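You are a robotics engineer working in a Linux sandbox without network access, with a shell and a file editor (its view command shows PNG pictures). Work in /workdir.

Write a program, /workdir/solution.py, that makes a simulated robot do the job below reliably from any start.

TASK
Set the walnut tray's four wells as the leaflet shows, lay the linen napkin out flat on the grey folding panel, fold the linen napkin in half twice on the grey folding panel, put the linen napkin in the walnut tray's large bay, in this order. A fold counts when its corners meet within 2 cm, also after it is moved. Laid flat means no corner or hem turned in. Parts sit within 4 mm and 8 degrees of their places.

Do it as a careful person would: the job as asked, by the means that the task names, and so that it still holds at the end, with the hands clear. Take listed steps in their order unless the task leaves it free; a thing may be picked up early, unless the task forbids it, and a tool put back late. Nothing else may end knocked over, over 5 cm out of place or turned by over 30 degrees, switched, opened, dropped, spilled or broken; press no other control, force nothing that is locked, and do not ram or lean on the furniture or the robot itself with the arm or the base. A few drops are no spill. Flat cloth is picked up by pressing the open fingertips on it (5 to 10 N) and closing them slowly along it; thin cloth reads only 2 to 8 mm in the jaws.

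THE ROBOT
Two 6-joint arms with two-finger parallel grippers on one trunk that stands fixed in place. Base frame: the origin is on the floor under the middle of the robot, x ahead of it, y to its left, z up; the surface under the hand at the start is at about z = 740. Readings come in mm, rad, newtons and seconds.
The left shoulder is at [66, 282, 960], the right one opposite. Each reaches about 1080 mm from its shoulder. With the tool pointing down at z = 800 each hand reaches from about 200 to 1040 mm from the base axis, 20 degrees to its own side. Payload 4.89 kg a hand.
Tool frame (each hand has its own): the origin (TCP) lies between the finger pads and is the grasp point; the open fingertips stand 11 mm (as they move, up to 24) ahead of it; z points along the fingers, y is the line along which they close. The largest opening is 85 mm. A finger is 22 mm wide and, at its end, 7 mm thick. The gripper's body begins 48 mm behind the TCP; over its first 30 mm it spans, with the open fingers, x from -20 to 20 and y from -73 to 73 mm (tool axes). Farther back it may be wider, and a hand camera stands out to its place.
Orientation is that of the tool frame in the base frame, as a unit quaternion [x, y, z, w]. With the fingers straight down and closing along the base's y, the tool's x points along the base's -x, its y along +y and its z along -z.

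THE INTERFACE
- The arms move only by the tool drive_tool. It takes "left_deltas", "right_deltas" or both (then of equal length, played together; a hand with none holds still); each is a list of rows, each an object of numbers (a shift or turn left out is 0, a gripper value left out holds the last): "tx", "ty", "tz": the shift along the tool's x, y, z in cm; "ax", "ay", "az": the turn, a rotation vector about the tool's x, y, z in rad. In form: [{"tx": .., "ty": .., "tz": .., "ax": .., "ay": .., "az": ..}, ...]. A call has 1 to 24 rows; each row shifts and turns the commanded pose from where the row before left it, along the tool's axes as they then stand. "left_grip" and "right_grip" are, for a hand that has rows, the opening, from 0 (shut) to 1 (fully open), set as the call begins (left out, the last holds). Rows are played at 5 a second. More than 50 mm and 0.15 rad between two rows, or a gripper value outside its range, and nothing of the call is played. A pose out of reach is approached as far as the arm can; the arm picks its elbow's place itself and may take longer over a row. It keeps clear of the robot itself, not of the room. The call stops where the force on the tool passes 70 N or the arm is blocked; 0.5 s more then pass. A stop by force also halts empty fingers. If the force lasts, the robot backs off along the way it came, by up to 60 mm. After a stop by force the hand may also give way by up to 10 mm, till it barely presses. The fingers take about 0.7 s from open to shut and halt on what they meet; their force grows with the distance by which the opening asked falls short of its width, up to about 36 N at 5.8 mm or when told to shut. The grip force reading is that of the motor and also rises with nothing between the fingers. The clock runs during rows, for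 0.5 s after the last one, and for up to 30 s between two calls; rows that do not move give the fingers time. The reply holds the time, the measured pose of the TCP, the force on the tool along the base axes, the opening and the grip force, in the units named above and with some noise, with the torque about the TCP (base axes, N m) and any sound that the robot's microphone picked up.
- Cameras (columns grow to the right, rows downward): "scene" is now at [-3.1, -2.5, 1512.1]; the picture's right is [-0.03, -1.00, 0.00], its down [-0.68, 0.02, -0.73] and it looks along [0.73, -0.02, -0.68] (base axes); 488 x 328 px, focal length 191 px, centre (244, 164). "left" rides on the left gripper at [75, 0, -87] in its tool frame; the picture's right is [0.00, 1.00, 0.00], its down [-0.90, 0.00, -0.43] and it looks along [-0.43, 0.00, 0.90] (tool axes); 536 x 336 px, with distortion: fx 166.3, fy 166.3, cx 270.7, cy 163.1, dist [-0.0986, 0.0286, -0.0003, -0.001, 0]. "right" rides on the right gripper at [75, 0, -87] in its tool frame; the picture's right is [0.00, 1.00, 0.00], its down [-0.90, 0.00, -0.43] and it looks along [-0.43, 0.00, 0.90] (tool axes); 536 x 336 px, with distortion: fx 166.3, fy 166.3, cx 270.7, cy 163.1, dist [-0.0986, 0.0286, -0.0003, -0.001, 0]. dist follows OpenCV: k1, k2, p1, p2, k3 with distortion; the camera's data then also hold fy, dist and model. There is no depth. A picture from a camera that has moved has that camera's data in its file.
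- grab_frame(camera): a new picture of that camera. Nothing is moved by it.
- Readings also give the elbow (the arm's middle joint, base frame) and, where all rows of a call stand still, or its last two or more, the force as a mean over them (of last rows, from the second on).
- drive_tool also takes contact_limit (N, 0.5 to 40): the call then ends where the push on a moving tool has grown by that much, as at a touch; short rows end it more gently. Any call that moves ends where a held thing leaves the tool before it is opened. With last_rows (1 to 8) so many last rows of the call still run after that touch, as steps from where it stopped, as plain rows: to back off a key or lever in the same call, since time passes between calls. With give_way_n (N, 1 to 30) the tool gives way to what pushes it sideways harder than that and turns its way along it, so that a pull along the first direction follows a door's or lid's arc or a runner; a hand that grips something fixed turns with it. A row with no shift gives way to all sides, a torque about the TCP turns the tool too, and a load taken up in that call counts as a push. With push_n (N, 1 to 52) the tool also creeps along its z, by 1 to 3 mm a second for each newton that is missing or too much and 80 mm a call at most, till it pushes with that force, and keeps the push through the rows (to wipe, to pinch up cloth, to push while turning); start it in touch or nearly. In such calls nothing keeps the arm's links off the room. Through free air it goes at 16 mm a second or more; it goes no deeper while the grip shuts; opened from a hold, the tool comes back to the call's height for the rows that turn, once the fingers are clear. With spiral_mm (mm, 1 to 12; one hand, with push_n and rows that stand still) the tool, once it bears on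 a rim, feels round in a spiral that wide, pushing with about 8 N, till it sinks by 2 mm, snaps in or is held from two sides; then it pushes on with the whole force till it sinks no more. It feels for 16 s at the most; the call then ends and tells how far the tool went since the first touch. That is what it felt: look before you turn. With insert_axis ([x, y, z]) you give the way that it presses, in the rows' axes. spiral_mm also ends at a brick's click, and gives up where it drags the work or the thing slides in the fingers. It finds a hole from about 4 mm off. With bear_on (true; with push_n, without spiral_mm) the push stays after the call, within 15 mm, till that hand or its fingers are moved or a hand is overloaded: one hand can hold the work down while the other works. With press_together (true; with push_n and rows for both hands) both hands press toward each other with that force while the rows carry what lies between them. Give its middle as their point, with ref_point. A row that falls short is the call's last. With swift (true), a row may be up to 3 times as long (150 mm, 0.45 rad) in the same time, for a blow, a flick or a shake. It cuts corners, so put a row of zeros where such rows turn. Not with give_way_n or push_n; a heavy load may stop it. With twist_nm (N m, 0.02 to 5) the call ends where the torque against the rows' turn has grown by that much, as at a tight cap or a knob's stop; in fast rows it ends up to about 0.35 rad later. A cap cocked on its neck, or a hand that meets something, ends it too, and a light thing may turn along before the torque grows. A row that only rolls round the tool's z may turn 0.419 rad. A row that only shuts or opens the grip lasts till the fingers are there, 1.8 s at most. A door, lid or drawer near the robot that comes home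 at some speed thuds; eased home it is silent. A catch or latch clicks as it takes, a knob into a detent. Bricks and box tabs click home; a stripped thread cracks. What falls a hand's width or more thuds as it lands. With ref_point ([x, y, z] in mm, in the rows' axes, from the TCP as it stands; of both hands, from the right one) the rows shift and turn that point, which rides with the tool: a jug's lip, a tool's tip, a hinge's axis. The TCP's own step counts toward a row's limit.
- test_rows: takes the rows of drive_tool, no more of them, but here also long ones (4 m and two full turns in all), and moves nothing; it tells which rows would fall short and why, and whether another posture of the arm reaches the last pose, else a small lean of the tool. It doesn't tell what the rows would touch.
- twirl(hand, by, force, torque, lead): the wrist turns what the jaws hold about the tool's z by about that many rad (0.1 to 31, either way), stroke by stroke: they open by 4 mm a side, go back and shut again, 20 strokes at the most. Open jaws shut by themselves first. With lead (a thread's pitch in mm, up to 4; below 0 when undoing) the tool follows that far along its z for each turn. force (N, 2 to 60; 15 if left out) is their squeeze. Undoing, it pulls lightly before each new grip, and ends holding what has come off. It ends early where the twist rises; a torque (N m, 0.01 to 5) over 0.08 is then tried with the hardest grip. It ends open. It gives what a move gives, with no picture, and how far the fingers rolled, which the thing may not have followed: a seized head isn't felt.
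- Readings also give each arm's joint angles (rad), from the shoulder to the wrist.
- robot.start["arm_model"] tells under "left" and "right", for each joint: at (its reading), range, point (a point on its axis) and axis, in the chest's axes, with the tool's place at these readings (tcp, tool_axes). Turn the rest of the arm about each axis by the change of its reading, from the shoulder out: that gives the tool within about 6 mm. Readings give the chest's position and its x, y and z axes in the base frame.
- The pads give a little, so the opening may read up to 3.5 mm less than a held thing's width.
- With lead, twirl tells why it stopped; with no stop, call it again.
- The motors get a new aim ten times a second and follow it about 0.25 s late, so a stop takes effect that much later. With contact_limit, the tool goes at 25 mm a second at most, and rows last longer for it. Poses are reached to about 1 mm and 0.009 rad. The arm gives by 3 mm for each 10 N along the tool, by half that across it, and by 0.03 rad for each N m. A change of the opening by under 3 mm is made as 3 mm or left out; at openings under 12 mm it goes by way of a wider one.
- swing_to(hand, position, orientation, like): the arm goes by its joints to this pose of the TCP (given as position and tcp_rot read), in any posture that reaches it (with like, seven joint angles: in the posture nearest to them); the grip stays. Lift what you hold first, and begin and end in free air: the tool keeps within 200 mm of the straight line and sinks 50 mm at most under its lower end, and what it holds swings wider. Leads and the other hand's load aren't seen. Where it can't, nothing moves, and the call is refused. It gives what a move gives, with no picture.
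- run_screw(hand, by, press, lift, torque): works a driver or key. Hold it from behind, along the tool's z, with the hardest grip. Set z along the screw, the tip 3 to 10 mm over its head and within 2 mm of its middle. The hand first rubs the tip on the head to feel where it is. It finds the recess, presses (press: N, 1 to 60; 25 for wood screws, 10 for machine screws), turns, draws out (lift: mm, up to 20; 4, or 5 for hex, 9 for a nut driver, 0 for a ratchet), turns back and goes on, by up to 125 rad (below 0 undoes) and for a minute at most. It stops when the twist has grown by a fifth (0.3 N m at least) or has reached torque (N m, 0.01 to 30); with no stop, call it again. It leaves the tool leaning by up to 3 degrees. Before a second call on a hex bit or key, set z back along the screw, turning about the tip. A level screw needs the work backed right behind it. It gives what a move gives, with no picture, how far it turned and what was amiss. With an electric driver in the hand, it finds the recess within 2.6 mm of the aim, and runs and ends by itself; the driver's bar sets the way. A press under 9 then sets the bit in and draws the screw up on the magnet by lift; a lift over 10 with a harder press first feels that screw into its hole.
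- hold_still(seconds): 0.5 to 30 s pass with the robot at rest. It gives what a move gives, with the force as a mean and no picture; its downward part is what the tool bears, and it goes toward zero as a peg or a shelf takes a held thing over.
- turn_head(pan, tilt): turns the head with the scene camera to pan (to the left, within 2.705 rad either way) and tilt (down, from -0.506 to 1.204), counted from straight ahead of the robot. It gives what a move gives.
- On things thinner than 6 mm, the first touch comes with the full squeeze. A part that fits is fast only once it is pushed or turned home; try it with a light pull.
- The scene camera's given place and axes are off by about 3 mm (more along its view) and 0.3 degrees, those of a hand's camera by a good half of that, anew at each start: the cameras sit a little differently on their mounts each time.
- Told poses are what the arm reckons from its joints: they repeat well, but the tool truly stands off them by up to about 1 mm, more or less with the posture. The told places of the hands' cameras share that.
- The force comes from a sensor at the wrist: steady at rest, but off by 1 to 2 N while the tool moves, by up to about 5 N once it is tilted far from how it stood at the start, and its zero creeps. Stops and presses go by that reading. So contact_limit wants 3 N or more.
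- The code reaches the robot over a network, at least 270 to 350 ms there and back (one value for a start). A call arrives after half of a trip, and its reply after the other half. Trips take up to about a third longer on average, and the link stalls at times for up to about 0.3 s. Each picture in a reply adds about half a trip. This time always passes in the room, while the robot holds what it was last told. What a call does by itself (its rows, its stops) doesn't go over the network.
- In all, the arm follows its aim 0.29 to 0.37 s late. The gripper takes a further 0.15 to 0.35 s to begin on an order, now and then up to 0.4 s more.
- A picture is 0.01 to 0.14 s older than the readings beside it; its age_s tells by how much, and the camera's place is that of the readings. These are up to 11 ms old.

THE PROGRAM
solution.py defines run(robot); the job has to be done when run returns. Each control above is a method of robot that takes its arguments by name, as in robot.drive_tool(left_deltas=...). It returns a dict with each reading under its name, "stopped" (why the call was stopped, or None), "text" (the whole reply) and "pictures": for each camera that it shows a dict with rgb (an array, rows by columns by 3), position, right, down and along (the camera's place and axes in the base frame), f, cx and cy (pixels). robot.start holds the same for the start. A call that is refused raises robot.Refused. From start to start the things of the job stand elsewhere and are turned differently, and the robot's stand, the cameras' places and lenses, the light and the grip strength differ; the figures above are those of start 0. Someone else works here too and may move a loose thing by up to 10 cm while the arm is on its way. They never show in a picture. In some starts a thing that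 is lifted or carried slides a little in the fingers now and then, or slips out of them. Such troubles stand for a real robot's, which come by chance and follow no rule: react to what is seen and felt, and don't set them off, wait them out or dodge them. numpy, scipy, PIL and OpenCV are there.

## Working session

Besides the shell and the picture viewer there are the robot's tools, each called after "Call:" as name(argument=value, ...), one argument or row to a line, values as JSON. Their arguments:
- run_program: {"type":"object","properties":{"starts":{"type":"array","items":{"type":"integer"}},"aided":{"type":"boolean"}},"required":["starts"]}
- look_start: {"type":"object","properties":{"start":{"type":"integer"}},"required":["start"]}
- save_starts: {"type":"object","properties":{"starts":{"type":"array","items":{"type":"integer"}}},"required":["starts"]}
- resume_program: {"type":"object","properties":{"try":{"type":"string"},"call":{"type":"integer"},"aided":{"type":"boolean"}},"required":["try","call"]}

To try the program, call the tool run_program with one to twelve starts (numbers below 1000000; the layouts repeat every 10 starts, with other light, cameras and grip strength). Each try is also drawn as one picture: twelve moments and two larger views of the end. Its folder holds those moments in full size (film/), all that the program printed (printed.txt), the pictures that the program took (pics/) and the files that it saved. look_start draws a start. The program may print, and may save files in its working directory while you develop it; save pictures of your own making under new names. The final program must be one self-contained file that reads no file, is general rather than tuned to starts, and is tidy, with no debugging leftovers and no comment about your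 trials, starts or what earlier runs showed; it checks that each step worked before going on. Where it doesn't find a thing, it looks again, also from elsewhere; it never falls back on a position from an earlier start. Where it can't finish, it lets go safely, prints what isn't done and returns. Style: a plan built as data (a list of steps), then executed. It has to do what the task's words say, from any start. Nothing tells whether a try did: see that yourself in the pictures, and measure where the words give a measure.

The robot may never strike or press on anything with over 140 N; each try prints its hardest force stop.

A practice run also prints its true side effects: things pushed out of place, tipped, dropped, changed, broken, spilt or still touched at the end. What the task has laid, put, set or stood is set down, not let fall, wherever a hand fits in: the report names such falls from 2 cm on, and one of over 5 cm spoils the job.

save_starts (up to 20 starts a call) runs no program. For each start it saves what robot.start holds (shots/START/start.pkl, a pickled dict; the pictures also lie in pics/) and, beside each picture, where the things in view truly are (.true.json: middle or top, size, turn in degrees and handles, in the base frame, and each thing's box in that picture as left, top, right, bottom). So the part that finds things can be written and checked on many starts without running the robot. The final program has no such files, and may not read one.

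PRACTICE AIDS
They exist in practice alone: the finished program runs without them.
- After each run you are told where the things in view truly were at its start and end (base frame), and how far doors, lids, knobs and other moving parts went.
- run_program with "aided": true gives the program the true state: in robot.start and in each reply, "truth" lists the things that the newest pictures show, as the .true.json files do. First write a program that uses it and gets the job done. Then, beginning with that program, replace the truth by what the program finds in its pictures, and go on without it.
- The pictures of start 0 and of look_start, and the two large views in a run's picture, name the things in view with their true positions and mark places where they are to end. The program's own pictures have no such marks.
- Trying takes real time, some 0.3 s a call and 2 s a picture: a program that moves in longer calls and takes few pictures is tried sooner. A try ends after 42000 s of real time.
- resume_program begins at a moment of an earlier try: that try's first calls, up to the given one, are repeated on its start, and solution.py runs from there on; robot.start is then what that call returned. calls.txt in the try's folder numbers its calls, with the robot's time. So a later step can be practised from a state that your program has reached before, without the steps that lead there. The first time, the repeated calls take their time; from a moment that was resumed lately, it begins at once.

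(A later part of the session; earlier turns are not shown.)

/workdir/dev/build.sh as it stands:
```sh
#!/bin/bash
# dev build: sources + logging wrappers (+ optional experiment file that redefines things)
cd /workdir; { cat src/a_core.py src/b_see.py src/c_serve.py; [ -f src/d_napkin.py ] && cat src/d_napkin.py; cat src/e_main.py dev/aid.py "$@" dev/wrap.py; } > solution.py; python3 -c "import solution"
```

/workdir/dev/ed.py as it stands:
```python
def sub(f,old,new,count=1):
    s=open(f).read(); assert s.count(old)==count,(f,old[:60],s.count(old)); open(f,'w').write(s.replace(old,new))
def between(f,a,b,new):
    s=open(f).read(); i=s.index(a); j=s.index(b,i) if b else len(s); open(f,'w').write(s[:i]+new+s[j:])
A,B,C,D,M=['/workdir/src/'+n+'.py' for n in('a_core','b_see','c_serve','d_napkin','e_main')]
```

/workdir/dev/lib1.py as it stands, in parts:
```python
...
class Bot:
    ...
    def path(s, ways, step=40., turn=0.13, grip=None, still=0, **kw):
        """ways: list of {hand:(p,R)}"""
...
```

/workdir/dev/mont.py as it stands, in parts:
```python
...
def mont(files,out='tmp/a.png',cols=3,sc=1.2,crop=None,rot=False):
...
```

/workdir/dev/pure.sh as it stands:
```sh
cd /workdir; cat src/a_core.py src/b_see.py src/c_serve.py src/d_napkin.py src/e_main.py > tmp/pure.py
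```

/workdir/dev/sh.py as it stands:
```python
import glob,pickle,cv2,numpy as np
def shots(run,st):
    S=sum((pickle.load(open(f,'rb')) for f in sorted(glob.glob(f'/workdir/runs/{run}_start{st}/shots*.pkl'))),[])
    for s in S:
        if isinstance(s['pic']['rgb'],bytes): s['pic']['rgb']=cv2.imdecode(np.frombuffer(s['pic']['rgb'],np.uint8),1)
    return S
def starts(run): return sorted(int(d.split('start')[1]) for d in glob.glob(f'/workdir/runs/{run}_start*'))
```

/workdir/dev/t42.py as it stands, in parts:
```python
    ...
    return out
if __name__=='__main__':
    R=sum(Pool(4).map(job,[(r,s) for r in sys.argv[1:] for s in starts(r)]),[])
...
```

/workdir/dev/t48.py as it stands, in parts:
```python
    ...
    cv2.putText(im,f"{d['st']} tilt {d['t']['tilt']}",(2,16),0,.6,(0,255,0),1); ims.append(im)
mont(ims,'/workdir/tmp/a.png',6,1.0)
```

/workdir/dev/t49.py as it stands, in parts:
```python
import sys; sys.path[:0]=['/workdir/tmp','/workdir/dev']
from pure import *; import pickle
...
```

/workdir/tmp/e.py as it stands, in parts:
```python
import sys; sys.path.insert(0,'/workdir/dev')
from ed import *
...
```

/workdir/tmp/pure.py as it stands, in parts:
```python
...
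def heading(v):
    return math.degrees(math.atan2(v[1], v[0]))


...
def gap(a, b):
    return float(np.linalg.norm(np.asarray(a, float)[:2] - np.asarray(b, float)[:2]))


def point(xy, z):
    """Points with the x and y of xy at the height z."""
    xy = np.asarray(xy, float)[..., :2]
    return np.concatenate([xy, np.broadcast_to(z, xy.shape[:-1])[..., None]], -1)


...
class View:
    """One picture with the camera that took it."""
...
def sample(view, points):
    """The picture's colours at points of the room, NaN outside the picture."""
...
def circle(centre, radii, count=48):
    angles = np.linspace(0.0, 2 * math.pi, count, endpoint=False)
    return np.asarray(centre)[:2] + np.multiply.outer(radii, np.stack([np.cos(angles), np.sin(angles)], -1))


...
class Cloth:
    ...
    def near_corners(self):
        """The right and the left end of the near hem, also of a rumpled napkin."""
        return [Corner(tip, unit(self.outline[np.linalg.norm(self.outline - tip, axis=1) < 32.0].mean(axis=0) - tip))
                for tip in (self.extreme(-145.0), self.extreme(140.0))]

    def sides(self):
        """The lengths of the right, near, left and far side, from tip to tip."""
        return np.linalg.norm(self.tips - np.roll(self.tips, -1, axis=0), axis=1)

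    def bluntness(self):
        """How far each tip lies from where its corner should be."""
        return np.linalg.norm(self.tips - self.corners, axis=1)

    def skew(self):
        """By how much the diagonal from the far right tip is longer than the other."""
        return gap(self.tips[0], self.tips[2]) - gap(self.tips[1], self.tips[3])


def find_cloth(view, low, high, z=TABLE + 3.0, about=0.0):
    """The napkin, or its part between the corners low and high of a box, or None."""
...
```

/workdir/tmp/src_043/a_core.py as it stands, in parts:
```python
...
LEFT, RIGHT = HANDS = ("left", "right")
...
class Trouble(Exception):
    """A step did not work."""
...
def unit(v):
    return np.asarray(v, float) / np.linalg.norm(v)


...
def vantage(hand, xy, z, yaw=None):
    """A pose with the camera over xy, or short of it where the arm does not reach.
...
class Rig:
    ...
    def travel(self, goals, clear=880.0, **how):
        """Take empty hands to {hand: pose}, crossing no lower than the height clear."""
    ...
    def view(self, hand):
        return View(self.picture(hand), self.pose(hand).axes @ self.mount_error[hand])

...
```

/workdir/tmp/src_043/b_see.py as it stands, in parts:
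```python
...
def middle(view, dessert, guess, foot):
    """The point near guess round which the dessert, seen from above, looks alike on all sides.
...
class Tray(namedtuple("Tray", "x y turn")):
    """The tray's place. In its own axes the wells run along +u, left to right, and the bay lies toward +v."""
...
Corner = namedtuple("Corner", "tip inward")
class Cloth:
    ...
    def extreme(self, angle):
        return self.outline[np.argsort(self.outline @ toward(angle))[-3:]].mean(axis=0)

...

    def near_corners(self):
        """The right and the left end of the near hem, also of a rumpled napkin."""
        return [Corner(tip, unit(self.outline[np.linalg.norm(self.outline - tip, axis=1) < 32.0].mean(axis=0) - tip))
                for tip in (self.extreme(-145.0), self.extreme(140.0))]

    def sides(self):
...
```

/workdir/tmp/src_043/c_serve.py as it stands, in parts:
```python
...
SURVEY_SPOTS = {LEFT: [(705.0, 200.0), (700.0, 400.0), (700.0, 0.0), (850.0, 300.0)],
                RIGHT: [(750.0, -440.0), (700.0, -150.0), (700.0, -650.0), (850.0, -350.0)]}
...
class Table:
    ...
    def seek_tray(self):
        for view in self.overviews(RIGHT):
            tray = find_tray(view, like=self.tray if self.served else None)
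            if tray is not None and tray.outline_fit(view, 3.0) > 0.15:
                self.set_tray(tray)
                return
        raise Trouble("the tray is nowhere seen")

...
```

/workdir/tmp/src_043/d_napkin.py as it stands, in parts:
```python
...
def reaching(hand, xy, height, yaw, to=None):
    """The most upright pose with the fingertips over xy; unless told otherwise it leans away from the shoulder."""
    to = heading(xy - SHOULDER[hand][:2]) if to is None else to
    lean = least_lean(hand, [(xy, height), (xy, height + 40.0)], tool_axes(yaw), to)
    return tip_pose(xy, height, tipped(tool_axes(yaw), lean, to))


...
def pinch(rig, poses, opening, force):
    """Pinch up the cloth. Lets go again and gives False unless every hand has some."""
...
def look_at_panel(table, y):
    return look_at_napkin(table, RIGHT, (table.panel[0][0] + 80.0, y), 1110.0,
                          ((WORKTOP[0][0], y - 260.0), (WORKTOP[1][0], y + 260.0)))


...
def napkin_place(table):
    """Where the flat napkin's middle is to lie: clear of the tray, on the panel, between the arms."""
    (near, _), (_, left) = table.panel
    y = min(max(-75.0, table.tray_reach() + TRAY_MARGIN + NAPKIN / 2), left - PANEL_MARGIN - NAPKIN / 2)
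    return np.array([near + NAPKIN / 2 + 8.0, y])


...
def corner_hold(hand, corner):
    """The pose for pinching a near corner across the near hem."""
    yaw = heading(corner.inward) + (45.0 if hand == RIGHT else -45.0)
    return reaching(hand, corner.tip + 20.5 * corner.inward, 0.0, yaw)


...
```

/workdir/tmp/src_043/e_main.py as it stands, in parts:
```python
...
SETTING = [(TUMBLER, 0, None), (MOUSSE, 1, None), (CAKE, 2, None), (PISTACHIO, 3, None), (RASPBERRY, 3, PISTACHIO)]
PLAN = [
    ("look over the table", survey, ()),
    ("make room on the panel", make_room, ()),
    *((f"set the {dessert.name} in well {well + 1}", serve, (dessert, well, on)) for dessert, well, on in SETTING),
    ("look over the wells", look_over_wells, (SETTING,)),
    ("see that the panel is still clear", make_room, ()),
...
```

```bash
cd /workdir; cat src/d_napkin.py
```

```text
# ---------------------------------------------------------------- hands on cloth

def tip_pose(xy, height, axes):
    """The pose that has the shut fingertips over xy, their lowest edge that high above the table."""
    lowest = 11.0 * abs(axes[2, 0]) + 7.0 * abs(axes[2, 1])
    return advanced(Pose(point(xy, TABLE + height + lowest), axes), -finger_length(0.0))


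def fingertips(rig, hand):
    return advanced(rig.pose(hand), finger_length(0.0)).at[:2]


def each(poses, change, *by):
    return {hand: change(pose, *by) for hand, pose in poses.items()}


def least_lean(hand, places, axes, to, least=0):
    """The least lean toward the heading to with which the fingertips reach all places, each an (xy, height)."""
    for lean in range(least, 71):
        if all(reaches(hand, tip_pose(xy, height, tipped(axes, lean, to))) for xy, height in places):
            return lean
    raise Trouble("the napkin is out of reach")


def reaching(hand, xy, height, yaw, to=None):
    """The most upright pose with the fingertips over xy; unless told otherwise it leans away from the shoulder."""
    to = heading(xy - SHOULDER[hand][:2]) if to is None else to
    lean = least_lean(hand, [(xy, height), (xy, height + 40.0)], tool_axes(yaw), to)
    return tip_pose(xy, height, tipped(tool_axes(yaw), lean, to))


def press_on(rig, poses, opening, force):
    """Set the fingertips on the cloth and press. Gives the poses in which they were meant to touch."""
    poses = each(poses, advanced, finger_length(0.0) - finger_length(opening))
    rig.travel(each(poses, raised, 40.0), grip=opening, clear=845.0)
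    rig.follow([each(poses, raised, 7.0)], step=11.0, contact_limit=12.0)
    rig.stay(poses, 6, push_n=force)
    return poses


def lift_off(rig, hands):
    rig.follow([each(rig.poses(hands), raised, 50.0)], step=20.0)


def pinch(rig, poses, opening, force):
    """Pinch up the cloth. Lets go again and gives False unless every hand has some."""
    press_on(rig, poses, opening, force)
    rig.stay(poses, 3, grip=0.0, push_n=force)
    rig.stay(poses, 1)
    if holds_cloth(rig, poses):
        return True
    release(rig, poses, 30.0)
    return False


def holds_cloth(rig, hands):
    return all(0.6 < rig.opening(hand) < 14.0 for hand in hands)


def lead(rig, stations, step, settle=0):
    """Lead held cloth through stations."""
    hands = list(stations[0])
    stop = rig.follow(stations, step=step, settle=settle, holds=lambda: holds_cloth(rig, hands))
    if stop or not holds_cloth(rig, hands):
        raise Trouble(stop or "the napkin slipped out of the fingers")


def release(rig, hands, opening, back=45.0):
    rig.stay(hands, 1, grip=opening)
    rig.follow([each(rig.poses(hands), advanced, -back)], step=15.0)


def drag(rig, path, opening, force, step):
    """Press the left fingertips on the cloth and slide it along a path of (xy, yaw)."""
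    rig.rest(RIGHT)
    poses = [reaching(LEFT, xy, 0.0, yaw) for xy, yaw in path]
    press_on(rig, {LEFT: poses[0]}, opening, force)
    sunk = rig.pose(LEFT).at[2] - poses[0].at[2]
    rig.move(LEFT, *(raised(pose, sunk) for pose in poses[1:]), step=step, push_n=force, settle=2)
    lift_off(rig, [LEFT])


def look_at_napkin(table, hand, xy, z, box, about=0.0, level=TABLE + 3.0):
    """The napkin as a hand's camera sees it from the height z over xy, or from a little farther back."""
    table.rig.rest(other(hand))
    for back in (0.0, 40.0):
        cloth = find_cloth(table.rig.look_down(hand, np.array(xy) - (back, 0.0), z + back), *box, level, about)
        if cloth is not None:
            table.napkin = cloth
            return cloth
    table.seek_napkin()
    return table.napkin


def look_at_panel(table, y):
    return look_at_napkin(table, RIGHT, (table.panel[0][0] + 80.0, y), 1110.0,
                          ((WORKTOP[0][0], y - 260.0), (WORKTOP[1][0], y + 260.0)))


# ---------------------------------------------------------------- laying the napkin out

HELD_APART = 270.0

# The way of the held corners as (x from the panel's near edge, height): the far hem touches first and is drawn flat.
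LAYING_PATH = ((372.0, 288.0), (280.0, 258.0), (220.0, 195.0), (135.0, 105.0), (82.0, 50.0), (52.0, 20.0),
               (38.0, 8.0), (26.0, 4.0))


def napkin_place(table):
    """Where the flat napkin's middle is to lie: clear of the tray, on the panel, between the arms."""
    (near, _), (_, left) = table.panel
    y = min(max(-75.0, table.tray_reach() + TRAY_MARGIN + NAPKIN / 2), left - PANEL_MARGIN - NAPKIN / 2)
    return np.array([near + NAPKIN / 2 + 8.0, y])


def look_at_near_hem(table):
    """The right and the left corner of the napkin's near hem."""
    if table.napkin is None:
        table.seek_napkin()
    for _ in range(3):
        low, high = table.napkin.outline.min(axis=0), table.napkin.outline.max(axis=0)
        x, y = low[0] - 10.0, (low[1] + high[1]) / 2
        box = (WORKTOP[0][0], y - 320.0), (1160.0, y + 320.0)
        corners = look_at_napkin(table, LEFT, (x, y), 1040.0, box).near_corners()
        if all(abs(corner.tip[1] - y) < 250.0 and corner.tip[0] > x - 90.0 for corner in corners):
            break
    return corners


def draw_onto_panel(table, corner):
    """Slide the napkin by its near right corner: sideways onto the panel, then nearer. That straightens its hem."""
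    (near, _), (_, left) = table.panel
    start = corner.tip + 40.0 * corner.inward
    goal = np.array([min(start[0], near + 200.0), min(start[1] - 70.0, left - 110.0)])
    goal[1] = max(goal[1], table.tray_reach() + 70.0)
    places = [start, np.array([start[0], min(start[1], left + 10.0)]), goal]
    drag(table.rig, [(xy, -60.0) for xy in places], 0.0, 9.0, 15.0)
    table.napkin.outline += goal - start


def corner_hold(hand, corner):
    """The pose for pinching a near corner across the near hem."""
    yaw = heading(corner.inward) + (45.0 if hand == RIGHT else -45.0)
    return reaching(hand, corner.tip + 20.5 * corner.inward, 0.0, yaw)


def take_near_corners(table):
    for attempt in range(7):
        right, left = look_at_near_hem(table)
        straight = abs(gap(right.tip, left.tip) - NAPKIN) < 22.0
        if right.tip[1] > table.panel[1][1] - 100.0 or not straight and attempt < 3:
            draw_onto_panel(table, right)
        elif pinch(table.rig, {LEFT: corner_hold(LEFT, left), RIGHT: corner_hold(RIGHT, right)}, 36.0, 7.0):
            return
    raise Trouble("the napkin's near corners cannot be taken")


def both_corners(xy, height, apart=HELD_APART, turn=0.0):
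    half = toward(turn + 90.0) * apart / 2
    return {LEFT: reaching(LEFT, xy + half, height, turn - 90.0, turn),
            RIGHT: reaching(RIGHT, xy - half, height, turn + 90.0, turn)}


def spread(table):
    """Let the napkin hang out from its near corners and lay it down toward the robot."""
    rig, near, y = table.rig, table.panel[0][0], napkin_place(table)[1] + 8.0
    left, right = (fingertips(rig, hand) for hand in HANDS)
    halfway = both_corners((left + right) / 2 + (20.0, 0.0), 130.0, (gap(left, right) + HELD_APART) / 2,
                           (heading(left - right) - 90.0) / 2)
    lead(rig, [each(rig.poses(HANDS), raised, 20.0)], 12.0)
    lead(rig, [halfway, both_corners(np.array([near + 280.0, y]), 340.0)], 28.0, settle=8)
    lead(rig, [both_corners(np.array([near + 378.0, y]), 305.0)], 28.0, settle=8)
    lead(rig, [both_corners(np.array([near + x, y]), height) for x, height in LAYING_PATH], 16.0)
    release(rig, HANDS, 36.0)


def press_corners(rig, cloth):
    """Press out the kinks that the pinches have left in the near corners."""
    _, right, left, _ = cloth.tips
    along = unit(left - right)
    inward, yaw = -12.0 * across(along), heading(along)
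    press_on(rig, {LEFT: reaching(LEFT, left - 20.0 * along + inward, 0.0, yaw - 180.0),
                   RIGHT: reaching(RIGHT, right + 20.0 * along + inward, 0.0, yaw)}, 10.0, 12.0)
    lift_off(rig, HANDS)


def pull_square(rig, cloth, place):
    """Stretch the shorter diagonal, and with it bring the napkin straight onto its place."""
    ends, way = ([3, 1], -135.0) if cloth.skew() > 0.0 else ([2, 0], -45.0)
    left, right = cloth.tips[ends]
    along = unit(right - left)
    spreading = (1.5 + 0.46 * min(abs(cloth.skew()), 30.0)) * along + np.clip(175.0 * (toward(way) - along), -8.0, 8.0)
    shift = np.clip(place - cloth.middle, -12.0, 12.0)
    press_on(rig, {LEFT: reaching(LEFT, left + 45.0 * along, 0.0, -30.0),
                   RIGHT: reaching(RIGHT, right - 45.0 * along, 0.0, 60.0)}, 0.0, 12.0)
    rig.follow([{LEFT: shifted(rig.pose(LEFT), shift - spreading), RIGHT: shifted(rig.pose(RIGHT), shift + spreading)}],
               step=2.0, push_n=12.0, settle=3)
    lift_off(rig, HANDS)


def lies_flat(cloth, slack=0.0):
    return cloth.sides().min() > NAPKIN - 20.0 - slack and cloth.bluntness().max() < 13.0 + slack


def lay_out(table):
    """Lay the napkin flat and square on the panel."""
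    rig, place = table.rig, napkin_place(table)
    for _ in range(3):
        take_near_corners(table)
        spread(table)
        cloth = look_at_panel(table, place[1])
        if not lies_flat(cloth, slack=30.0):
            continue
        press_corners(rig, cloth)
        cloth = look_at_panel(table, place[1])
        for _ in range(2):
            if abs(cloth.skew()) > 7.0 or gap(cloth.middle, place) > 8.0:
                pull_square(rig, cloth, place)
                cloth = look_at_panel(table, place[1])
        if lies_flat(cloth):
            return
    raise Trouble("the napkin does not lie flat")


# ---------------------------------------------------------------- the first fold

# The way of the held crease as (y from where it is to lie, height): both halves touch first and are drawn flat.
FIRST_FOLD_PATH = ((-245.0, 145.0), (-135.0, 109.0), (-85.0, 60.0), (-35.0, 20.0), (-15.0, 4.0))
HANGING_HALF = 157.0


def is_halved(cloth):
    right, near, left, far = cloth.sides()
    return max(near, far) < NAPKIN / 2 + 8.0 and max(right, left) < NAPKIN + 10.0 and cloth.bluntness().max() < 13.0


def fold_once(table):
    """Pinch both ends of the napkin's middle line, let the halves hang together and lay them down to the right."""
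    rig, cloth = table.rig, table.napkin
    crease = min(max(-10.0, table.tray_reach() + 255.0), table.panel[1][1] - 20.0)
    path = [(crease - 260.0, HANGING_HALF)] + [(crease + y, height) for y, height in FIRST_FOLD_PATH]
    for _ in range(3):
        near, far = cloth.tips[[1, 2]].mean(axis=0), cloth.tips[[0, 3]].mean(axis=0)
        along = unit(far - near)
        starts = {LEFT: near + 15.0 * along, RIGHT: far - 5.0 * along}
        xs = {LEFT: table.panel[0][0] + 30.0, RIGHT: table.panel[0][0] + 30.0 + gap(*starts.values())}
        leans = {hand: least_lean(hand, [(starts[hand], HANGING_HALF)] + [((xs[hand], y), z) for y, z in path],
                                  tool_axes(0.0), 0.0, least) for hand, least in ((LEFT, 10), (RIGHT, 17))}
        holds = {hand: tip_pose(starts[hand], 0.0, tool_axes(heading(along), leans[hand])) for hand in HANDS}
        if pinch(rig, holds, 56.0, 9.0):
            break
        cloth = look_at_panel(table, cloth.middle[1])
    else:
        raise Trouble("the napkin's middle line cannot be taken")
    stations = [{hand: tip_pose((xs[hand], y), height, tool_axes(0.0, leans[hand])) for hand in HANDS}
                for y, height in path]
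    lead(rig, [each(holds, raised, 25.0), each(holds, raised, HANGING_HALF), stations[0]], 18.0, settle=6)
    lead(rig, stations[1:], 14.0)
    release(rig, HANDS, 30.0)
    if not is_halved(look_at_panel(table, crease - NAPKIN / 4)):
        raise Trouble("the corners of the first fold do not meet")


# ---------------------------------------------------------------- the second fold

# Layers are taken together by their faces where they stand out over the table's edge, too little to droop.
HEM_OVERHANG, CORNER_OVERHANG, SHORT_OF_EDGE = 17.0, 33.0, 4.0
SCOOP_LEAN, SCOOP_OPENING = 72.0, 60.0

# The way of the held hem as (x from the table's edge, height, lean).
SECOND_FOLD_PATH = ((0.0, 43.0, 60.0), (8.0, 110.0, 35.0), (5.0, 170.0, 10.0), (35.0, 140.0, -5.0),
                    (92.0, 85.0, -20.0))


def seek_edge(table):
    near = table.panel[0][0]
    table.rig.rest(LEFT)
    for y in (-90.0, -200.0, 20.0):
        table.edge = find_edge(table.rig.look_down(RIGHT, np.array([near, y]), 1020.0))
        if table.edge is not None and table.edge < near:
            return
    raise Trouble("the table's edge is not seen")


def look_at_overhang(table, y, depth=150.0, about=0.0):
    """The napkin's part that lies within that depth of the table's edge."""
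    box = (table.edge - 70.0, y - 150.0), (table.edge + depth, y + 150.0)
    return look_at_napkin(table, RIGHT, (table.edge + 40.0, y), 1020.0, box, about, TABLE + 1.0)


def scoop(table, holds, most):
    """Come in from beyond the table's edge and shut the fingers on what stands out.

    holds(x, height, lean) gives the hands' poses; most is the widest opening that a clean hold reads.
    """
    rig, x = table.rig, table.edge - SHORT_OF_EDGE
    above, before, there = holds(x - 35.0, 85.0, 45.0), holds(x - 32.0, -1.5, SCOOP_LEAN), holds(x, -1.5, SCOOP_LEAN)
    rig.travel(above, grip=SCOOP_OPENING, clear=850.0)
    rig.follow([before])
    rig.follow([there], step=10.0, contact_limit=6.0)
    rig.stay(there, 2, grip=0.0)
    if holds_cloth(rig, there) and rig.opening(RIGHT) < most:
        return True
    rig.stay(there, 2, grip=SCOOP_OPENING)
    rig.follow([before, above], step=20.0)
    return False


def hem_over_edge(table, overhang):
    """Slide the once-folded napkin till its near hem stands out that far. Gives the hem's right and left end."""
    cloth = table.napkin
    for _ in range(5):
        _, right, left, _ = cloth.corners
        middle, inward = (right + left) / 2, -across(unit(left - right))
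        if abs(table.edge - overhang - middle[0]) < 2.5 and abs(right[0] - left[0]) < 5.0:
            return right, left
        goal = np.array([table.edge - overhang + 74.0, middle[1]])
        drag(table.rig, [(middle + 74.0 * inward, heading(inward)), (goal, 0.0)], 70.0, 8.0, 7.0)
        cloth = look_at_overhang(table, middle[1])
    raise Trouble("the napkin cannot be slid to the table's edge")


def hem_holds(right, left):
    """The poses of both hands on a hem between these y, leaning apart so that they have room side by side."""
    def holds(x, height, lean, aside=0.0):
        back = 2.0 * math.sin(math.radians(lean))
        return {LEFT: tip_pose((x - back, left - 18.0 + aside), height, tipped(tool_axes(-90.0, 22.0), lean, 0.0)),
                RIGHT: tip_pose((x, right + 16.0 + aside), height, tipped(tool_axes(90.0, 11.0), lean, 0.0))}
    return holds


def far_corner(table, expected):
    """The folded napkin's far right corner, seen past the fingers that hold its near hem."""
    cloth = find_cloth(table.rig.view(RIGHT), expected - (70.0, 40.0), expected + (50.0, 110.0))
    if cloth is None or gap(cloth.corners[0], expected) > 25.0:
        return expected
    return cloth.corners[0]


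def is_quartered(cloth, slack=0.0):
    return cloth.sides().max() < NAPKIN / 2 + 14.0 + slack and cloth.bluntness().max() < 15.0 + slack


def look_at_pack(table, y):
    near = table.panel[0][0]
    return look_at_napkin(table, RIGHT, (near + 60.0, y), 1020.0, ((near - 80.0, y - 180.0), (near + 330.0, y + 180.0)),
                          level=TABLE + 6.0)


def fold_again(table):
    """Take the near hem by both layers and lay it over onto the far hem."""
    rig = table.rig
    seek_edge(table)
    for overhang in (HEM_OVERHANG, HEM_OVERHANG - 3.0, HEM_OVERHANG + 2.0):
        right, left = hem_over_edge(table, overhang)
        holds = hem_holds(right[1], left[1])
        if scoop(table, holds, 6.0):
            break
        look_at_overhang(table, (right[1] + left[1]) / 2)
    else:
        raise Trouble("the napkin's hem cannot be taken")
    lead(rig, [holds(table.edge + x, height, lean) for x, height, lean in SECOND_FOLD_PATH], 16.0, settle=2)
    far = far_corner(table, right + (NAPKIN - 92.0, 0.0))
    x, aside = far[0] - (table.edge - right[0]) - 2.0, far[1] - right[1]
    lead(rig, [holds(x - 17.0, 37.0, -29.0, aside), holds(x, 10.0, -31.0, aside)], 9.0)
    release(rig, HANDS, 16.0, back=25.0)
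    if not is_quartered(look_at_pack(table, far[1] + NAPKIN / 4)):
        raise Trouble("the corners of the second fold do not meet")


# ---------------------------------------------------------------- into the bay

OVER_DESSERTS = 275.0

# The way of the held corners as (distance past the bay's middle, height over its floor, lean backward).
BAY_PATH = ((0.0, OVER_DESSERTS, 0.0), (-90.0, 220.0, 0.0), (-130.0, 204.0, 0.0), (-128.0, 190.0, 0.0),
            (-46.0, 146.0, 0.0), (9.0, 92.0, 12.0), (56.0, 36.0, 36.0), (80.0, 11.0, 36.0))


def look_at_corners(table, y):
    """The folded napkin with its four corners toward the robot; these count as its first corner."""
    return look_at_overhang(table, y, 230.0, -135.0)


def corners_over_edge(table, overhang):
    """Turn and slide the folded napkin till its four corners stand out over the table's edge. Gives their place."""
    cloth = table.napkin
    y = min(cloth.middle[1], table.panel[1][1] - 125.0)
    for _ in range(5):
        corner = cloth.corners[0]
        turn = wrapped(180.0 - heading(corner - cloth.middle))
        if abs(table.edge - overhang - corner[0]) < 3.0 and abs(turn) < 8.0:
            return corner
        goal = np.array([table.edge - overhang + gap(corner, cloth.middle), y])
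        aside = np.array([cloth.middle[0], y])
        stages = [(aside, -30.0 - turn), (goal + (overhang + 6.0, 0.0), -30.0)] if abs(turn) > 20.0 else []
        drag(table.rig, [(cloth.middle, -30.0 - turn), *stages, (goal, -30.0)], 60.0, 8.0, 7.0)
        cloth = look_at_corners(table, y)
    raise Trouble("the napkin cannot be slid to the table's edge")


def corner_holds(y):
    return lambda x, height, lean: {RIGHT: tip_pose((x, y), height, tipped(tool_axes(-90.0), lean, 0.0))}


def along_diagonal(tray, way):
    """The poses for laying the napkin into the bay toward the heading way, and how far they lean just to reach."""
    middle, poses, leans = tray.place(np.add(Tray.BAY_MIDDLE, (0.0, 9.0))), [], []
    for past, height, lean in BAY_PATH:
        xy, height = middle + past * toward(way), height + Tray.FLOOR - TABLE
        axes, outward = tipped(tool_axes(way + 90.0), -lean, way), heading(xy - SHOULDER[RIGHT][:2])
        leans.append(least_lean(RIGHT, [(xy, height)], axes, outward))
        poses.append(tip_pose(xy, height, tipped(axes, leans[-1], outward)))
    return poses, max(leans)


def bay_path(tray):
    """The poses for laying the napkin into the bay along that diagonal on which it hangs straightest."""
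    options = []
    for way in tray.turn + np.arange(45.0, 360.0, 90.0):
        with contextlib.suppress(Trouble):
            poses, lean = along_diagonal(tray, way)
            options.append((lean + 0.05 * abs(wrapped(way + 160.0)), poses))
    if not options:
        raise Trouble("the bay is out of reach")
    return min(options, key=lambda option: option[0])[1]


def lies_in_bay(tray, cloth):
    return np.all(abs(tray.local(cloth.tips) - Tray.BAY_MIDDLE) < Tray.BAY_HALF)


def put_in_bay(table):
    """Take the folded napkin by its four corners and lay it into the tray."""
    rig = table.rig
    for overhang in (CORNER_OVERHANG, CORNER_OVERHANG - 4.0, CORNER_OVERHANG + 4.0):
        corner = corners_over_edge(table, overhang)
        holds = corner_holds(corner[1])
        if scoop(table, holds, 7.0):
            break
        look_at_corners(table, corner[1])
    else:
        raise Trouble("the napkin's corners cannot be taken")
    lead(rig, [holds(table.edge + x, height, lean)
               for x, height, lean in ((0.0, 43.0, 60.0), (25.0, 110.0, 35.0), (70.0, OVER_DESSERTS + 7.0, 0.0))], 18.0)
    for _ in range(3):
        lead(rig, [{RIGHT: bay_path(table.tray)[0]}], 25.0, settle=4)
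        view = rig.view(RIGHT)
        if table.tray.shows_in(view):
            break
        table.set_tray(table.tray.followed(view))
    lead(rig, [{RIGHT: pose} for pose in bay_path(table.tray)[1:]], 14.0)
    release(rig, [RIGHT], 18.0)
    bay = table.tray.place(Tray.BAY_MIDDLE)
    cloth = look_at_napkin(table, RIGHT, bay - (20.0, 0.0), 1040.0, (bay - 170.0, bay + 170.0), table.tray.turn,
                           Tray.FLOOR + 6.0)
    if not (lies_in_bay(table.tray, cloth) and is_quartered(cloth, slack=10.0)):
        raise Trouble("the napkin does not lie folded in the bay")
```

View /workdir/runs/043_start713/film.png

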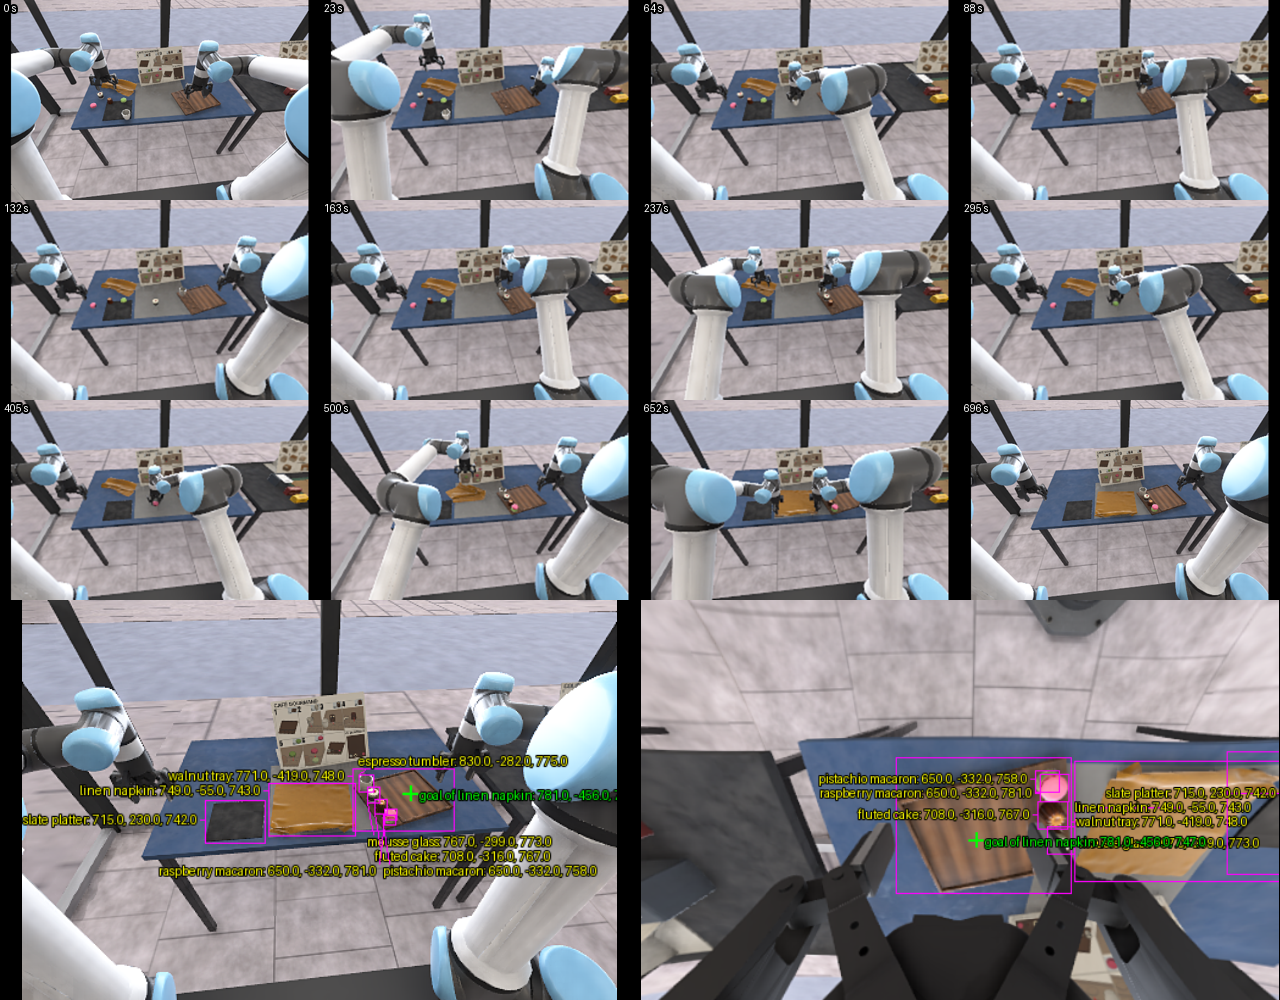

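```bash
cd /workdir && ls runs/043_start713/pics | tail -40 | tr '\n' ' '; grep grab runs/043_start713/calls.txt | tail -20 | tr '\n' ';'; cat runs/043_start713/pics/$(ls runs/043_start713/pics | grep json | tail -1)
```

```text
228_left.json 228_left.png 263_right.json 263_right.png 265_right.json 265_right.png 284_right.json 284_right.png 293_right.json 293_right.png 295_right.json 295_right.png 297_right.json 297_right.png 299_right.json 299_right.png 301_right.json 301_right.png 306_left.json 306_left.png 314_left.json 314_left.png 323_left.json 323_left.png 332_left.json 332_left.png 350_right.json 350_right.png 360_right.json 360_right.png 371_right.json 371_right.png 374_left.json 374_left.png 392_right.json 392_right.png 395_left.json 395_left.png 415_right.json 415_right.png 192 336.5 s grab_frame;224 392.3 s grab_frame;226 395.3 s grab_frame;244 421.4 s grab_frame;252 433.5 s grab_frame;254 436.0 s grab_frame;256 438.8 s grab_frame;258 440.7 s grab_frame;260 442.6 s grab_frame;264 450.6 s grab_frame;272 468.7 s grab_frame;280 484.3 s grab_frame;288 499.9 s grab_frame;305 543.5 s grab_frame;314 562.8 s grab_frame;324 585.3 s grab_frame;327 592.9 s grab_frame;344 640.9 s grab_frame;347 647.6 s grab_frame;365 692.7 s grab_frame;{"position": [697.2, -60.8, 1110.2], "right": [0.0048, 1.0, 0.0017], "down": [0.9, -0.005, 0.4357], "along": [0.4357, -0.0006, -0.9001], "f": 166.3, "cx": 270.7, "cy": 163.1, "fy": 166.3, "dist": [-0.0986, 0.0286, -0.0003, -0.001, 0], "model": "radial", "age_s": 0.034}
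```

```bash
cd /workdir && cat > dev/pv.py <<'EOF'
"""pv.py RUN START name,name.. : top views of a pure run's pictures"""
import sys,json; sys.path[:0]=['/workdir/tmp','/workdir/dev']
from pure import *; from mont import mont
def load(run,st,n):
    import glob
    p=glob.glob(f'/workdir/runs/{run}_start{st}/pics/{n}*.json')[0][:-5]; d=json.load(open(p+'.json')); d['rgb']=cv2.imread(p+'.png')[...,::-1]; return View(d),p.split('_')[-1]
if __name__=='__main__':
    np.set_printoptions(suppress=True,precision=0,linewidth=200); ims=[]
    for n in sys.argv[3].split(','):
        v,cam=load(sys.argv[1],sys.argv[2],n); y=v.origin[1]; x0=570 if cam=='right' else v.origin[0]-70
        c=find_cloth(v,(520,y-320),(1160,y+320)); X,Y=np.meshgrid(np.arange(x0+420,x0,-1.),np.arange(y+230,y-230,-1.),indexing='ij')
        im=np.ascontiguousarray(np.nan_to_num(sample(v,point(np.stack([X,Y],-1),743.))).clip(0,255).astype(np.uint8)[:420,:460,::-1])
        px=lambda p:(int(y+230-p[1]),int(x0+420-p[0]))
        if cam=='left':
            K=c.near_corners()
            for k in K: cv2.line(im,px(k.tip),px(k.tip+20.5*k.inward),(0,0,255),2)
            print(n,[(k.tip,round(heading(k.inward))) for k in K],round(gap(K[0].tip,K[1].tip)))
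        else:
            for t in c.tips: cv2.circle(im,px(t),3,(0,0,255),1)
            print(n,'sides',c.sides(),'blunt',c.bluntness(),'skew',round(c.skew()))
        cv2.putText(im,n,(2,16),0,.6,(0,255,0),1); ims.append(im)
    mont(ims,'/workdir/tmp/a.png',int(sys.argv[4]) if len(sys.argv)>4 else 4,float(sys.argv[5]) if len(sys.argv)>5 else 1.0)
EOF
python3 dev/pv.py 043 713 306,314,323,332,350,360,371,374,392,395,415
```

```text
306 [(array([856., 160.]), 22), (array([994., 405.]), -37)] 282
314 [(array([779.,  20.]), 30), (array([823., 246.]), -52)] 230
323 [(array([784., -53.]), 41), (array([809., 184.]), -36)] 239
332 [(array([ 790., -123.]), 41), (array([780., 120.]), -31)] 243
350 sides [266. 307. 289. 299.] blunt [ 4. 29.  1.  8.] skew 31
360 sides [266. 303. 299. 299.] blunt [ 4. 20.  3.  8.] skew 37
371 sides [259. 298. 297. 296.] blunt [ 2. 21.  4. 10.] skew 6
374 [(array([ 651., -201.]), 47), (array([640.,  95.]), -43)] 297
392 sides [255. 307. 288. 297.] blunt [1. 9. 9. 7.] skew 13
395 [(array([ 630., -206.]), 47), (array([638., 100.]), -53)] 306
415 sides [244. 308. 262. 302.] blunt [ 1.  5. 18.  6.] skew 4
```

View /workdir/tmp/a.png

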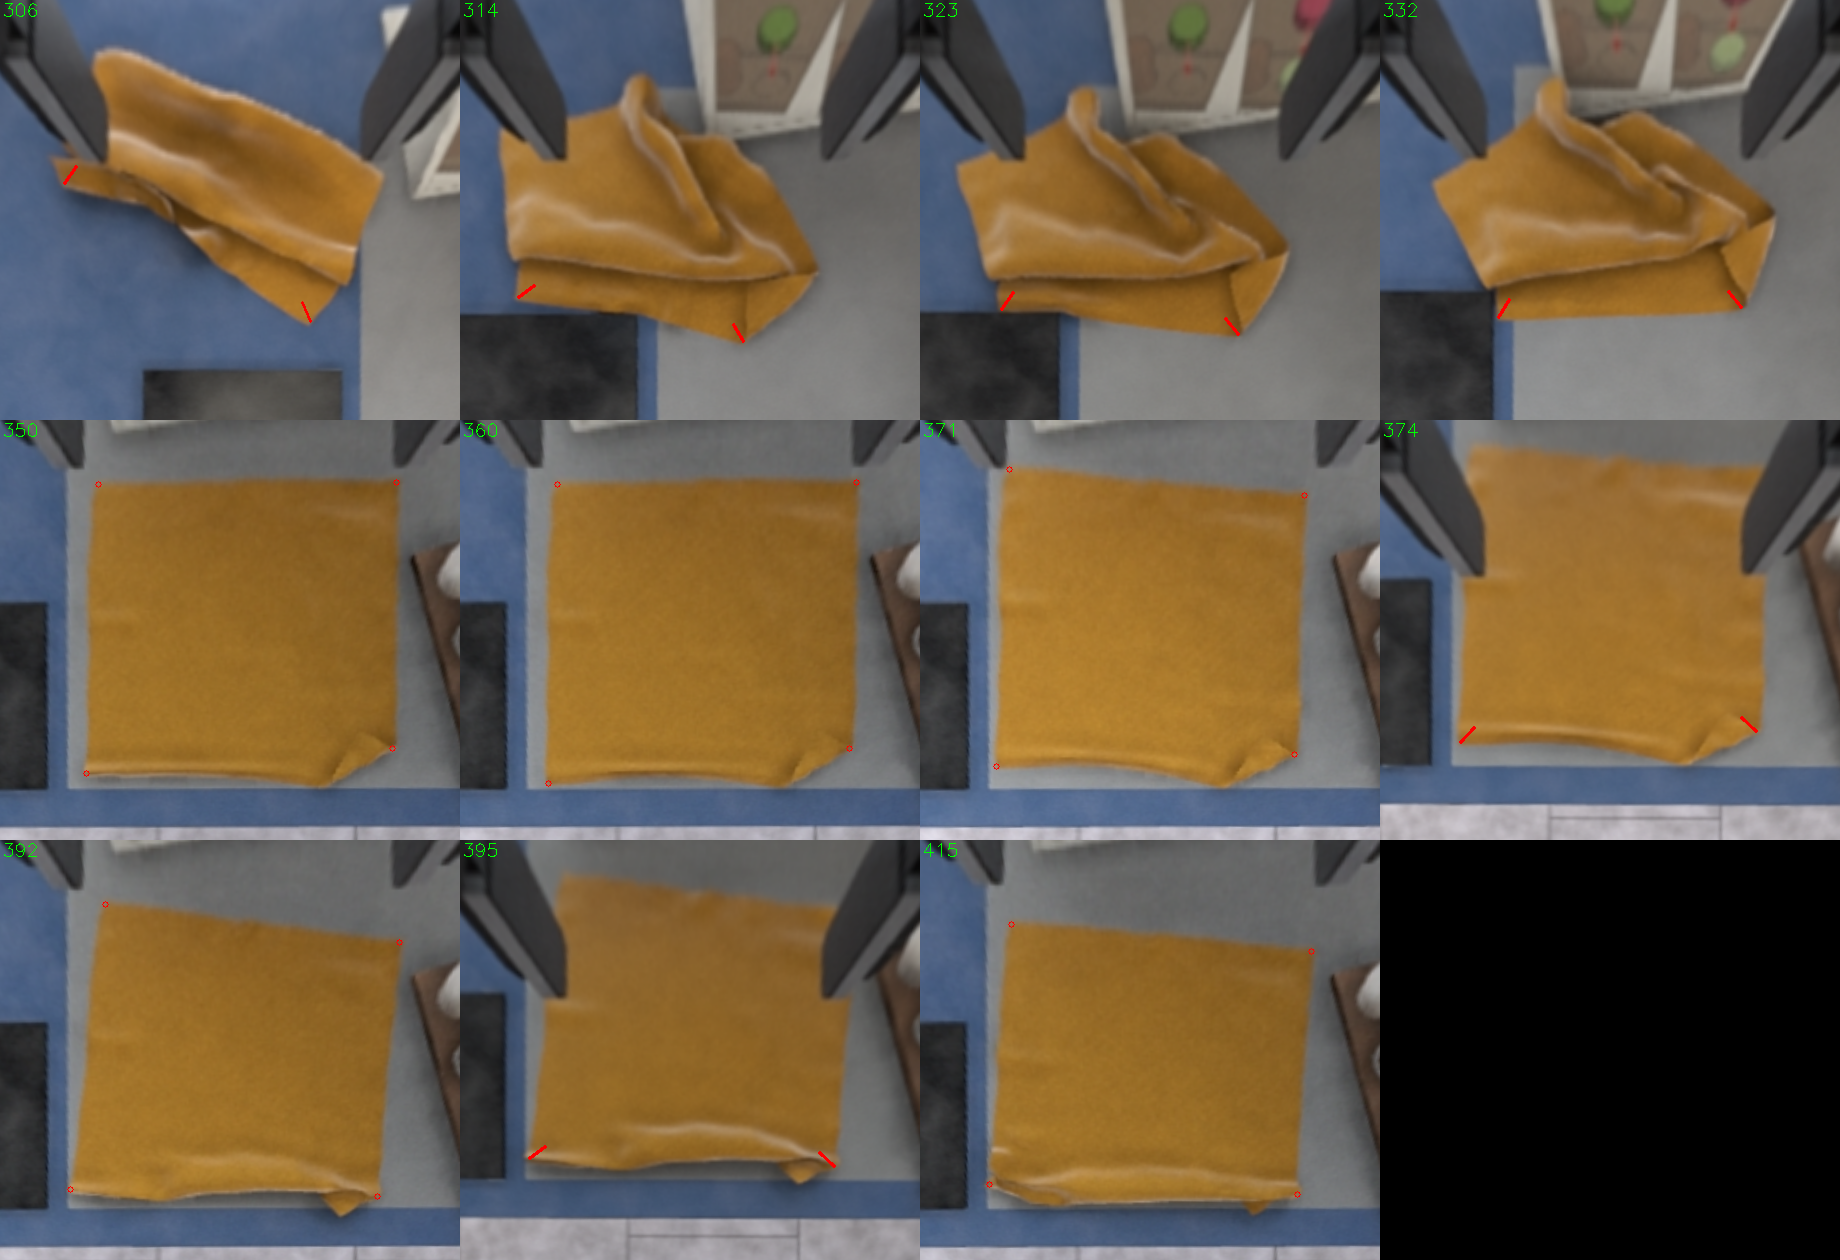

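```bash
cd /workdir && cat > tmp/e.py <<'EOF'
import sys; sys.path.insert(0,'/workdir/dev')
from ed import *
sub(B,'''    def near_corners(self):
        """The right and the left end of the near hem, also of a rumpled napkin."""
        return [Corner(tip, unit(self.outline[np.linalg.norm(self.outline - tip, axis=1) < 32.0].mean(axis=0) - tip))
                for tip in (self.extreme(-145.0), self.extreme(140.0))]
''','''    def _corner(self, angle):
        tip = self.extreme(angle)
        return Corner(tip, unit(self.outline[np.linalg.norm(self.outline - tip, axis=1) < 32.0].mean(axis=0) - tip))

    def near_corners(self):
        """The right and the left end of the near hem, also of a rumpled napkin."""
        return self._corner(-145.0), self._corner(140.0)

    def far_corners(self):
        return self._corner(-45.0), self._corner(45.0)
''')
sub(D,'''def corner_hold(hand, corner):
    """The pose for pinching a near corner across the near hem."""
    yaw = heading(corner.inward) + (45.0 if hand == RIGHT else -45.0)
    return reaching(hand, corner.tip + 20.5 * corner.inward, 0.0, yaw)
''','''def pinch_corners(rig, right, left, turn):
    """Pinch two corners across their hem, which runs off by that turn from the right corner's way inward."""
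    return pinch(rig, {hand: reaching(hand, corner.tip + 20.5 * corner.inward, 0.0, heading(corner.inward) + by)
                       for hand, corner, by in ((LEFT, left, -turn), (RIGHT, right, turn))}, 36.0, 7.0)
''')
sub(D,'''        elif pinch(table.rig, {LEFT: corner_hold(LEFT, left), RIGHT: corner_hold(RIGHT, right)}, 36.0, 7.0):
            return
    raise Trouble("the napkin's near corners cannot be taken")
''','''        elif pinch_corners(table.rig, right, left, 45.0):
            return
    raise Trouble("the napkin's near corners cannot be taken")


def take_far_corners(table):
    for _ in range(3):
        if pinch_corners(table.rig, *table.napkin.far_corners(), -45.0):
            return
        look_at_panel(table, table.napkin.middle[1])
    raise Trouble("the napkin's far corners cannot be taken")
''')
sub(D,'hang out from its near corners and','hang out from the held corners and')
sub(D,'''    """Lay the napkin flat and square on the panel."""
    rig, place = table.rig, napkin_place(table)
    for _ in range(3):
        take_near_corners(table)
''','''    """Lay the napkin flat and square on the panel. What stays turned in is hung out from the napkin's other end."""
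    rig, place = table.rig, napkin_place(table)
    for take_corners in [take_near_corners] + [take_far_corners] * 4:
        take_corners(table)
''')
EOF
python3 tmp/e.py; bash dev/pure.sh; python3 dev/names.py; grep -n "corner_hold(" dev/*.py | head
cat > dev/w3.py <<'EOF'

def setup(table):
    rig=table.rig; rig.travel({hand: vantage(hand, np.array(SURVEY_SPOTS[hand][0]), 1135.0) for hand in HANDS})
    views=[rig.view(h) for h in HANDS]; p=np.array(TRUTH['grey folding panel'].get('top') or TRUTH['grey folding panel']['centre'])[:2]
    table.panel=(p-210,p+210); table.seek_tray()
    for d,w,_ in SETTING: table.places[d]=table.tray.place(Tray.WELLS[w]); table.served.append(d)
    look_at_panel(table,napkin_place(table)[1])
take_near_corners=take_far_corners
PLAN[:]=[('setup',setup,()),*PLAN[9:13]]
EOF
bash dev/build.sh dev/w1.py dev/w3.py; python3 - <<'EOF'
import sys; sys.path[:0]=['/workdir/dev']
from sh import *
print(shots('042',697)[0]['truth']['grey folding panel'])
EOF
```

```text
unused ['run'] ['run']
table missing set()
rig missing set()
long []
dev/t21.py:6:        try: p=corner_hold(h,A,al); r.append(round(np.degrees(np.arccos(-p.axes[2,2]))))
dev/t21.py:10:  print(x,[ (y,round(np.degrees(np.arccos(-corner_hold(RIGHT,np.array([x,y],float),toward(95)).axes[2,2])))) for y in(-100,-50,0,50,80)])
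{'name': 'grey folding panel', 'top': [830.0, -200.0, 740.0], 'size': [420.0, 420.0], 'yaw': 0.0}
```

Call:
resume_program(
  try="043_start713",
  call=324,
  aided=true,
)

```text
start 713: the program ran to its end; ended at 679 s after 45 calls; force stops 0; side effects: none; picture: runs/044_start713/film.png
truly, at the start (base frame, mm): walnut tray middle [772.0, -373.0, 748.0], turned -165.0 degrees; espresso tumbler middle [630.0, 159.0, 773.0], turned -65.0 degrees; mousse glass middle [868.0, 385.0, 766.0], turned -80.0 degrees; fluted cake middle [795.0, 299.0, 765.0], turned -19.0 degrees; pistachio macaron middle [800.0, 197.0, 756.0], turned 2.0 degrees; raspberry macaron middle [770.0, 423.0, 751.0], turned -126.0 degrees; linen napkin middle [999.0, 253.0, 750.0], its own corners [[973.0, 112.0, 741.0], [855.0, 163.0, 742.0], [1002.0, 404.0, 778.0], [1095.0, 357.0, 741.0]], 44% lying open; grey folding panel top [830.0, -100.0, 740.0], turned 0.0 degrees; walnut tray's large bay top [782.0, -410.0, 747.0], turned -165.0 degrees; slate platter middle [715.0, 230.0, 742.0], turned -90.0 degrees
truly, at the end (base frame, mm): walnut tray middle [771.0, -419.0, 748.0], turned -165.0 degrees; espresso tumbler middle [830.0, -282.0, 775.0], turned -65.0 degrees; mousse glass middle [767.0, -299.0, 773.0], turned -81.0 degrees; fluted cake middle [708.0, -316.0, 767.0], turned -19.0 degrees; pistachio macaron middle [650.0, -332.0, 758.0], turned 4.0 degrees; raspberry macaron middle [650.0, -332.0, 781.0], turned -124.0 degrees; linen napkin middle [823.0, -55.0, 742.0], its own corners [[939.0, -220.0, 751.0], [713.0, -167.0, 742.0], [688.0, 109.0, 741.0], [987.0, 83.0, 741.0]], 91% lying open; grey folding panel top [830.0, -100.0, 740.0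], turned 0.0 degrees; walnut tray's large bay top [781.0, -456.0, 747.0], turned -165.0 degrees; slate platter middle [715.0, 230.0, 742.0], turned -90.0 degrees
Stopped: the napkin's far corners cannot be taken. Not done: lay the napkin out flat on the panel; fold the napkin in half; fold the napkin in half again; put the napkin in the large bay
```

Call:
resume_program(
  try="043_start713",
  call=365,
  aided=true,
)

```text
start 713: the program ran to its end; ended at 938 s after 94 calls; force stops 0; side effects: none; picture: runs/045_start713/film.png
truly, at the start (base frame, mm): walnut tray middle [772.0, -373.0, 748.0], turned -165.0 degrees; espresso tumbler middle [630.0, 159.0, 773.0], turned -65.0 degrees; mousse glass middle [868.0, 385.0, 766.0], turned -80.0 degrees; fluted cake middle [795.0, 299.0, 765.0], turned -19.0 degrees; pistachio macaron middle [800.0, 197.0, 756.0], turned 2.0 degrees; raspberry macaron middle [770.0, 423.0, 751.0], turned -126.0 degrees; linen napkin middle [999.0, 253.0, 750.0], its own corners [[973.0, 112.0, 741.0], [855.0, 163.0, 742.0], [1002.0, 404.0, 778.0], [1095.0, 357.0, 741.0]], 44% lying open; grey folding panel top [830.0, -100.0, 740.0], turned 0.0 degrees; walnut tray's large bay top [782.0, -410.0, 747.0], turned -165.0 degrees; slate platter middle [715.0, 230.0, 742.0], turned -90.0 degrees
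truly, at the end (base frame, mm): walnut tray middle [771.0, -419.0, 748.0], turned -165.0 degrees; espresso tumbler middle [830.0, -282.0, 775.0], turned -65.0 degrees; mousse glass middle [767.0, -299.0, 773.0], turned -81.0 degrees; fluted cake middle [708.0, -316.0, 767.0], turned -19.0 degrees; pistachio macaron middle [650.0, -332.0, 758.0], turned 4.0 degrees; raspberry macaron middle [650.0, -332.0, 781.0], turned -124.0 degrees; linen napkin middle [753.0, -42.0, 742.0], its own corners [[644.0, -199.0, 742.0], [855.0, -155.0, 741.0], [886.0, 123.0, 747.0], [690.0, 101.0, 742.0]], 80% lying open; grey folding panel top [830.0, -100.0, 740.0], turned 0.0 degrees; walnut tray's large bay top [781.0, -456.0, 747.0], turned -165.0 degrees; slate platter middle [715.0, 230.0, 742.0], turned -90.0 degrees
Stopped: the napkin does not lie flat. Not done: lay the napkin out flat on the panel; fold the napkin in half; fold the napkin in half again; put the napkin in the large bay
```

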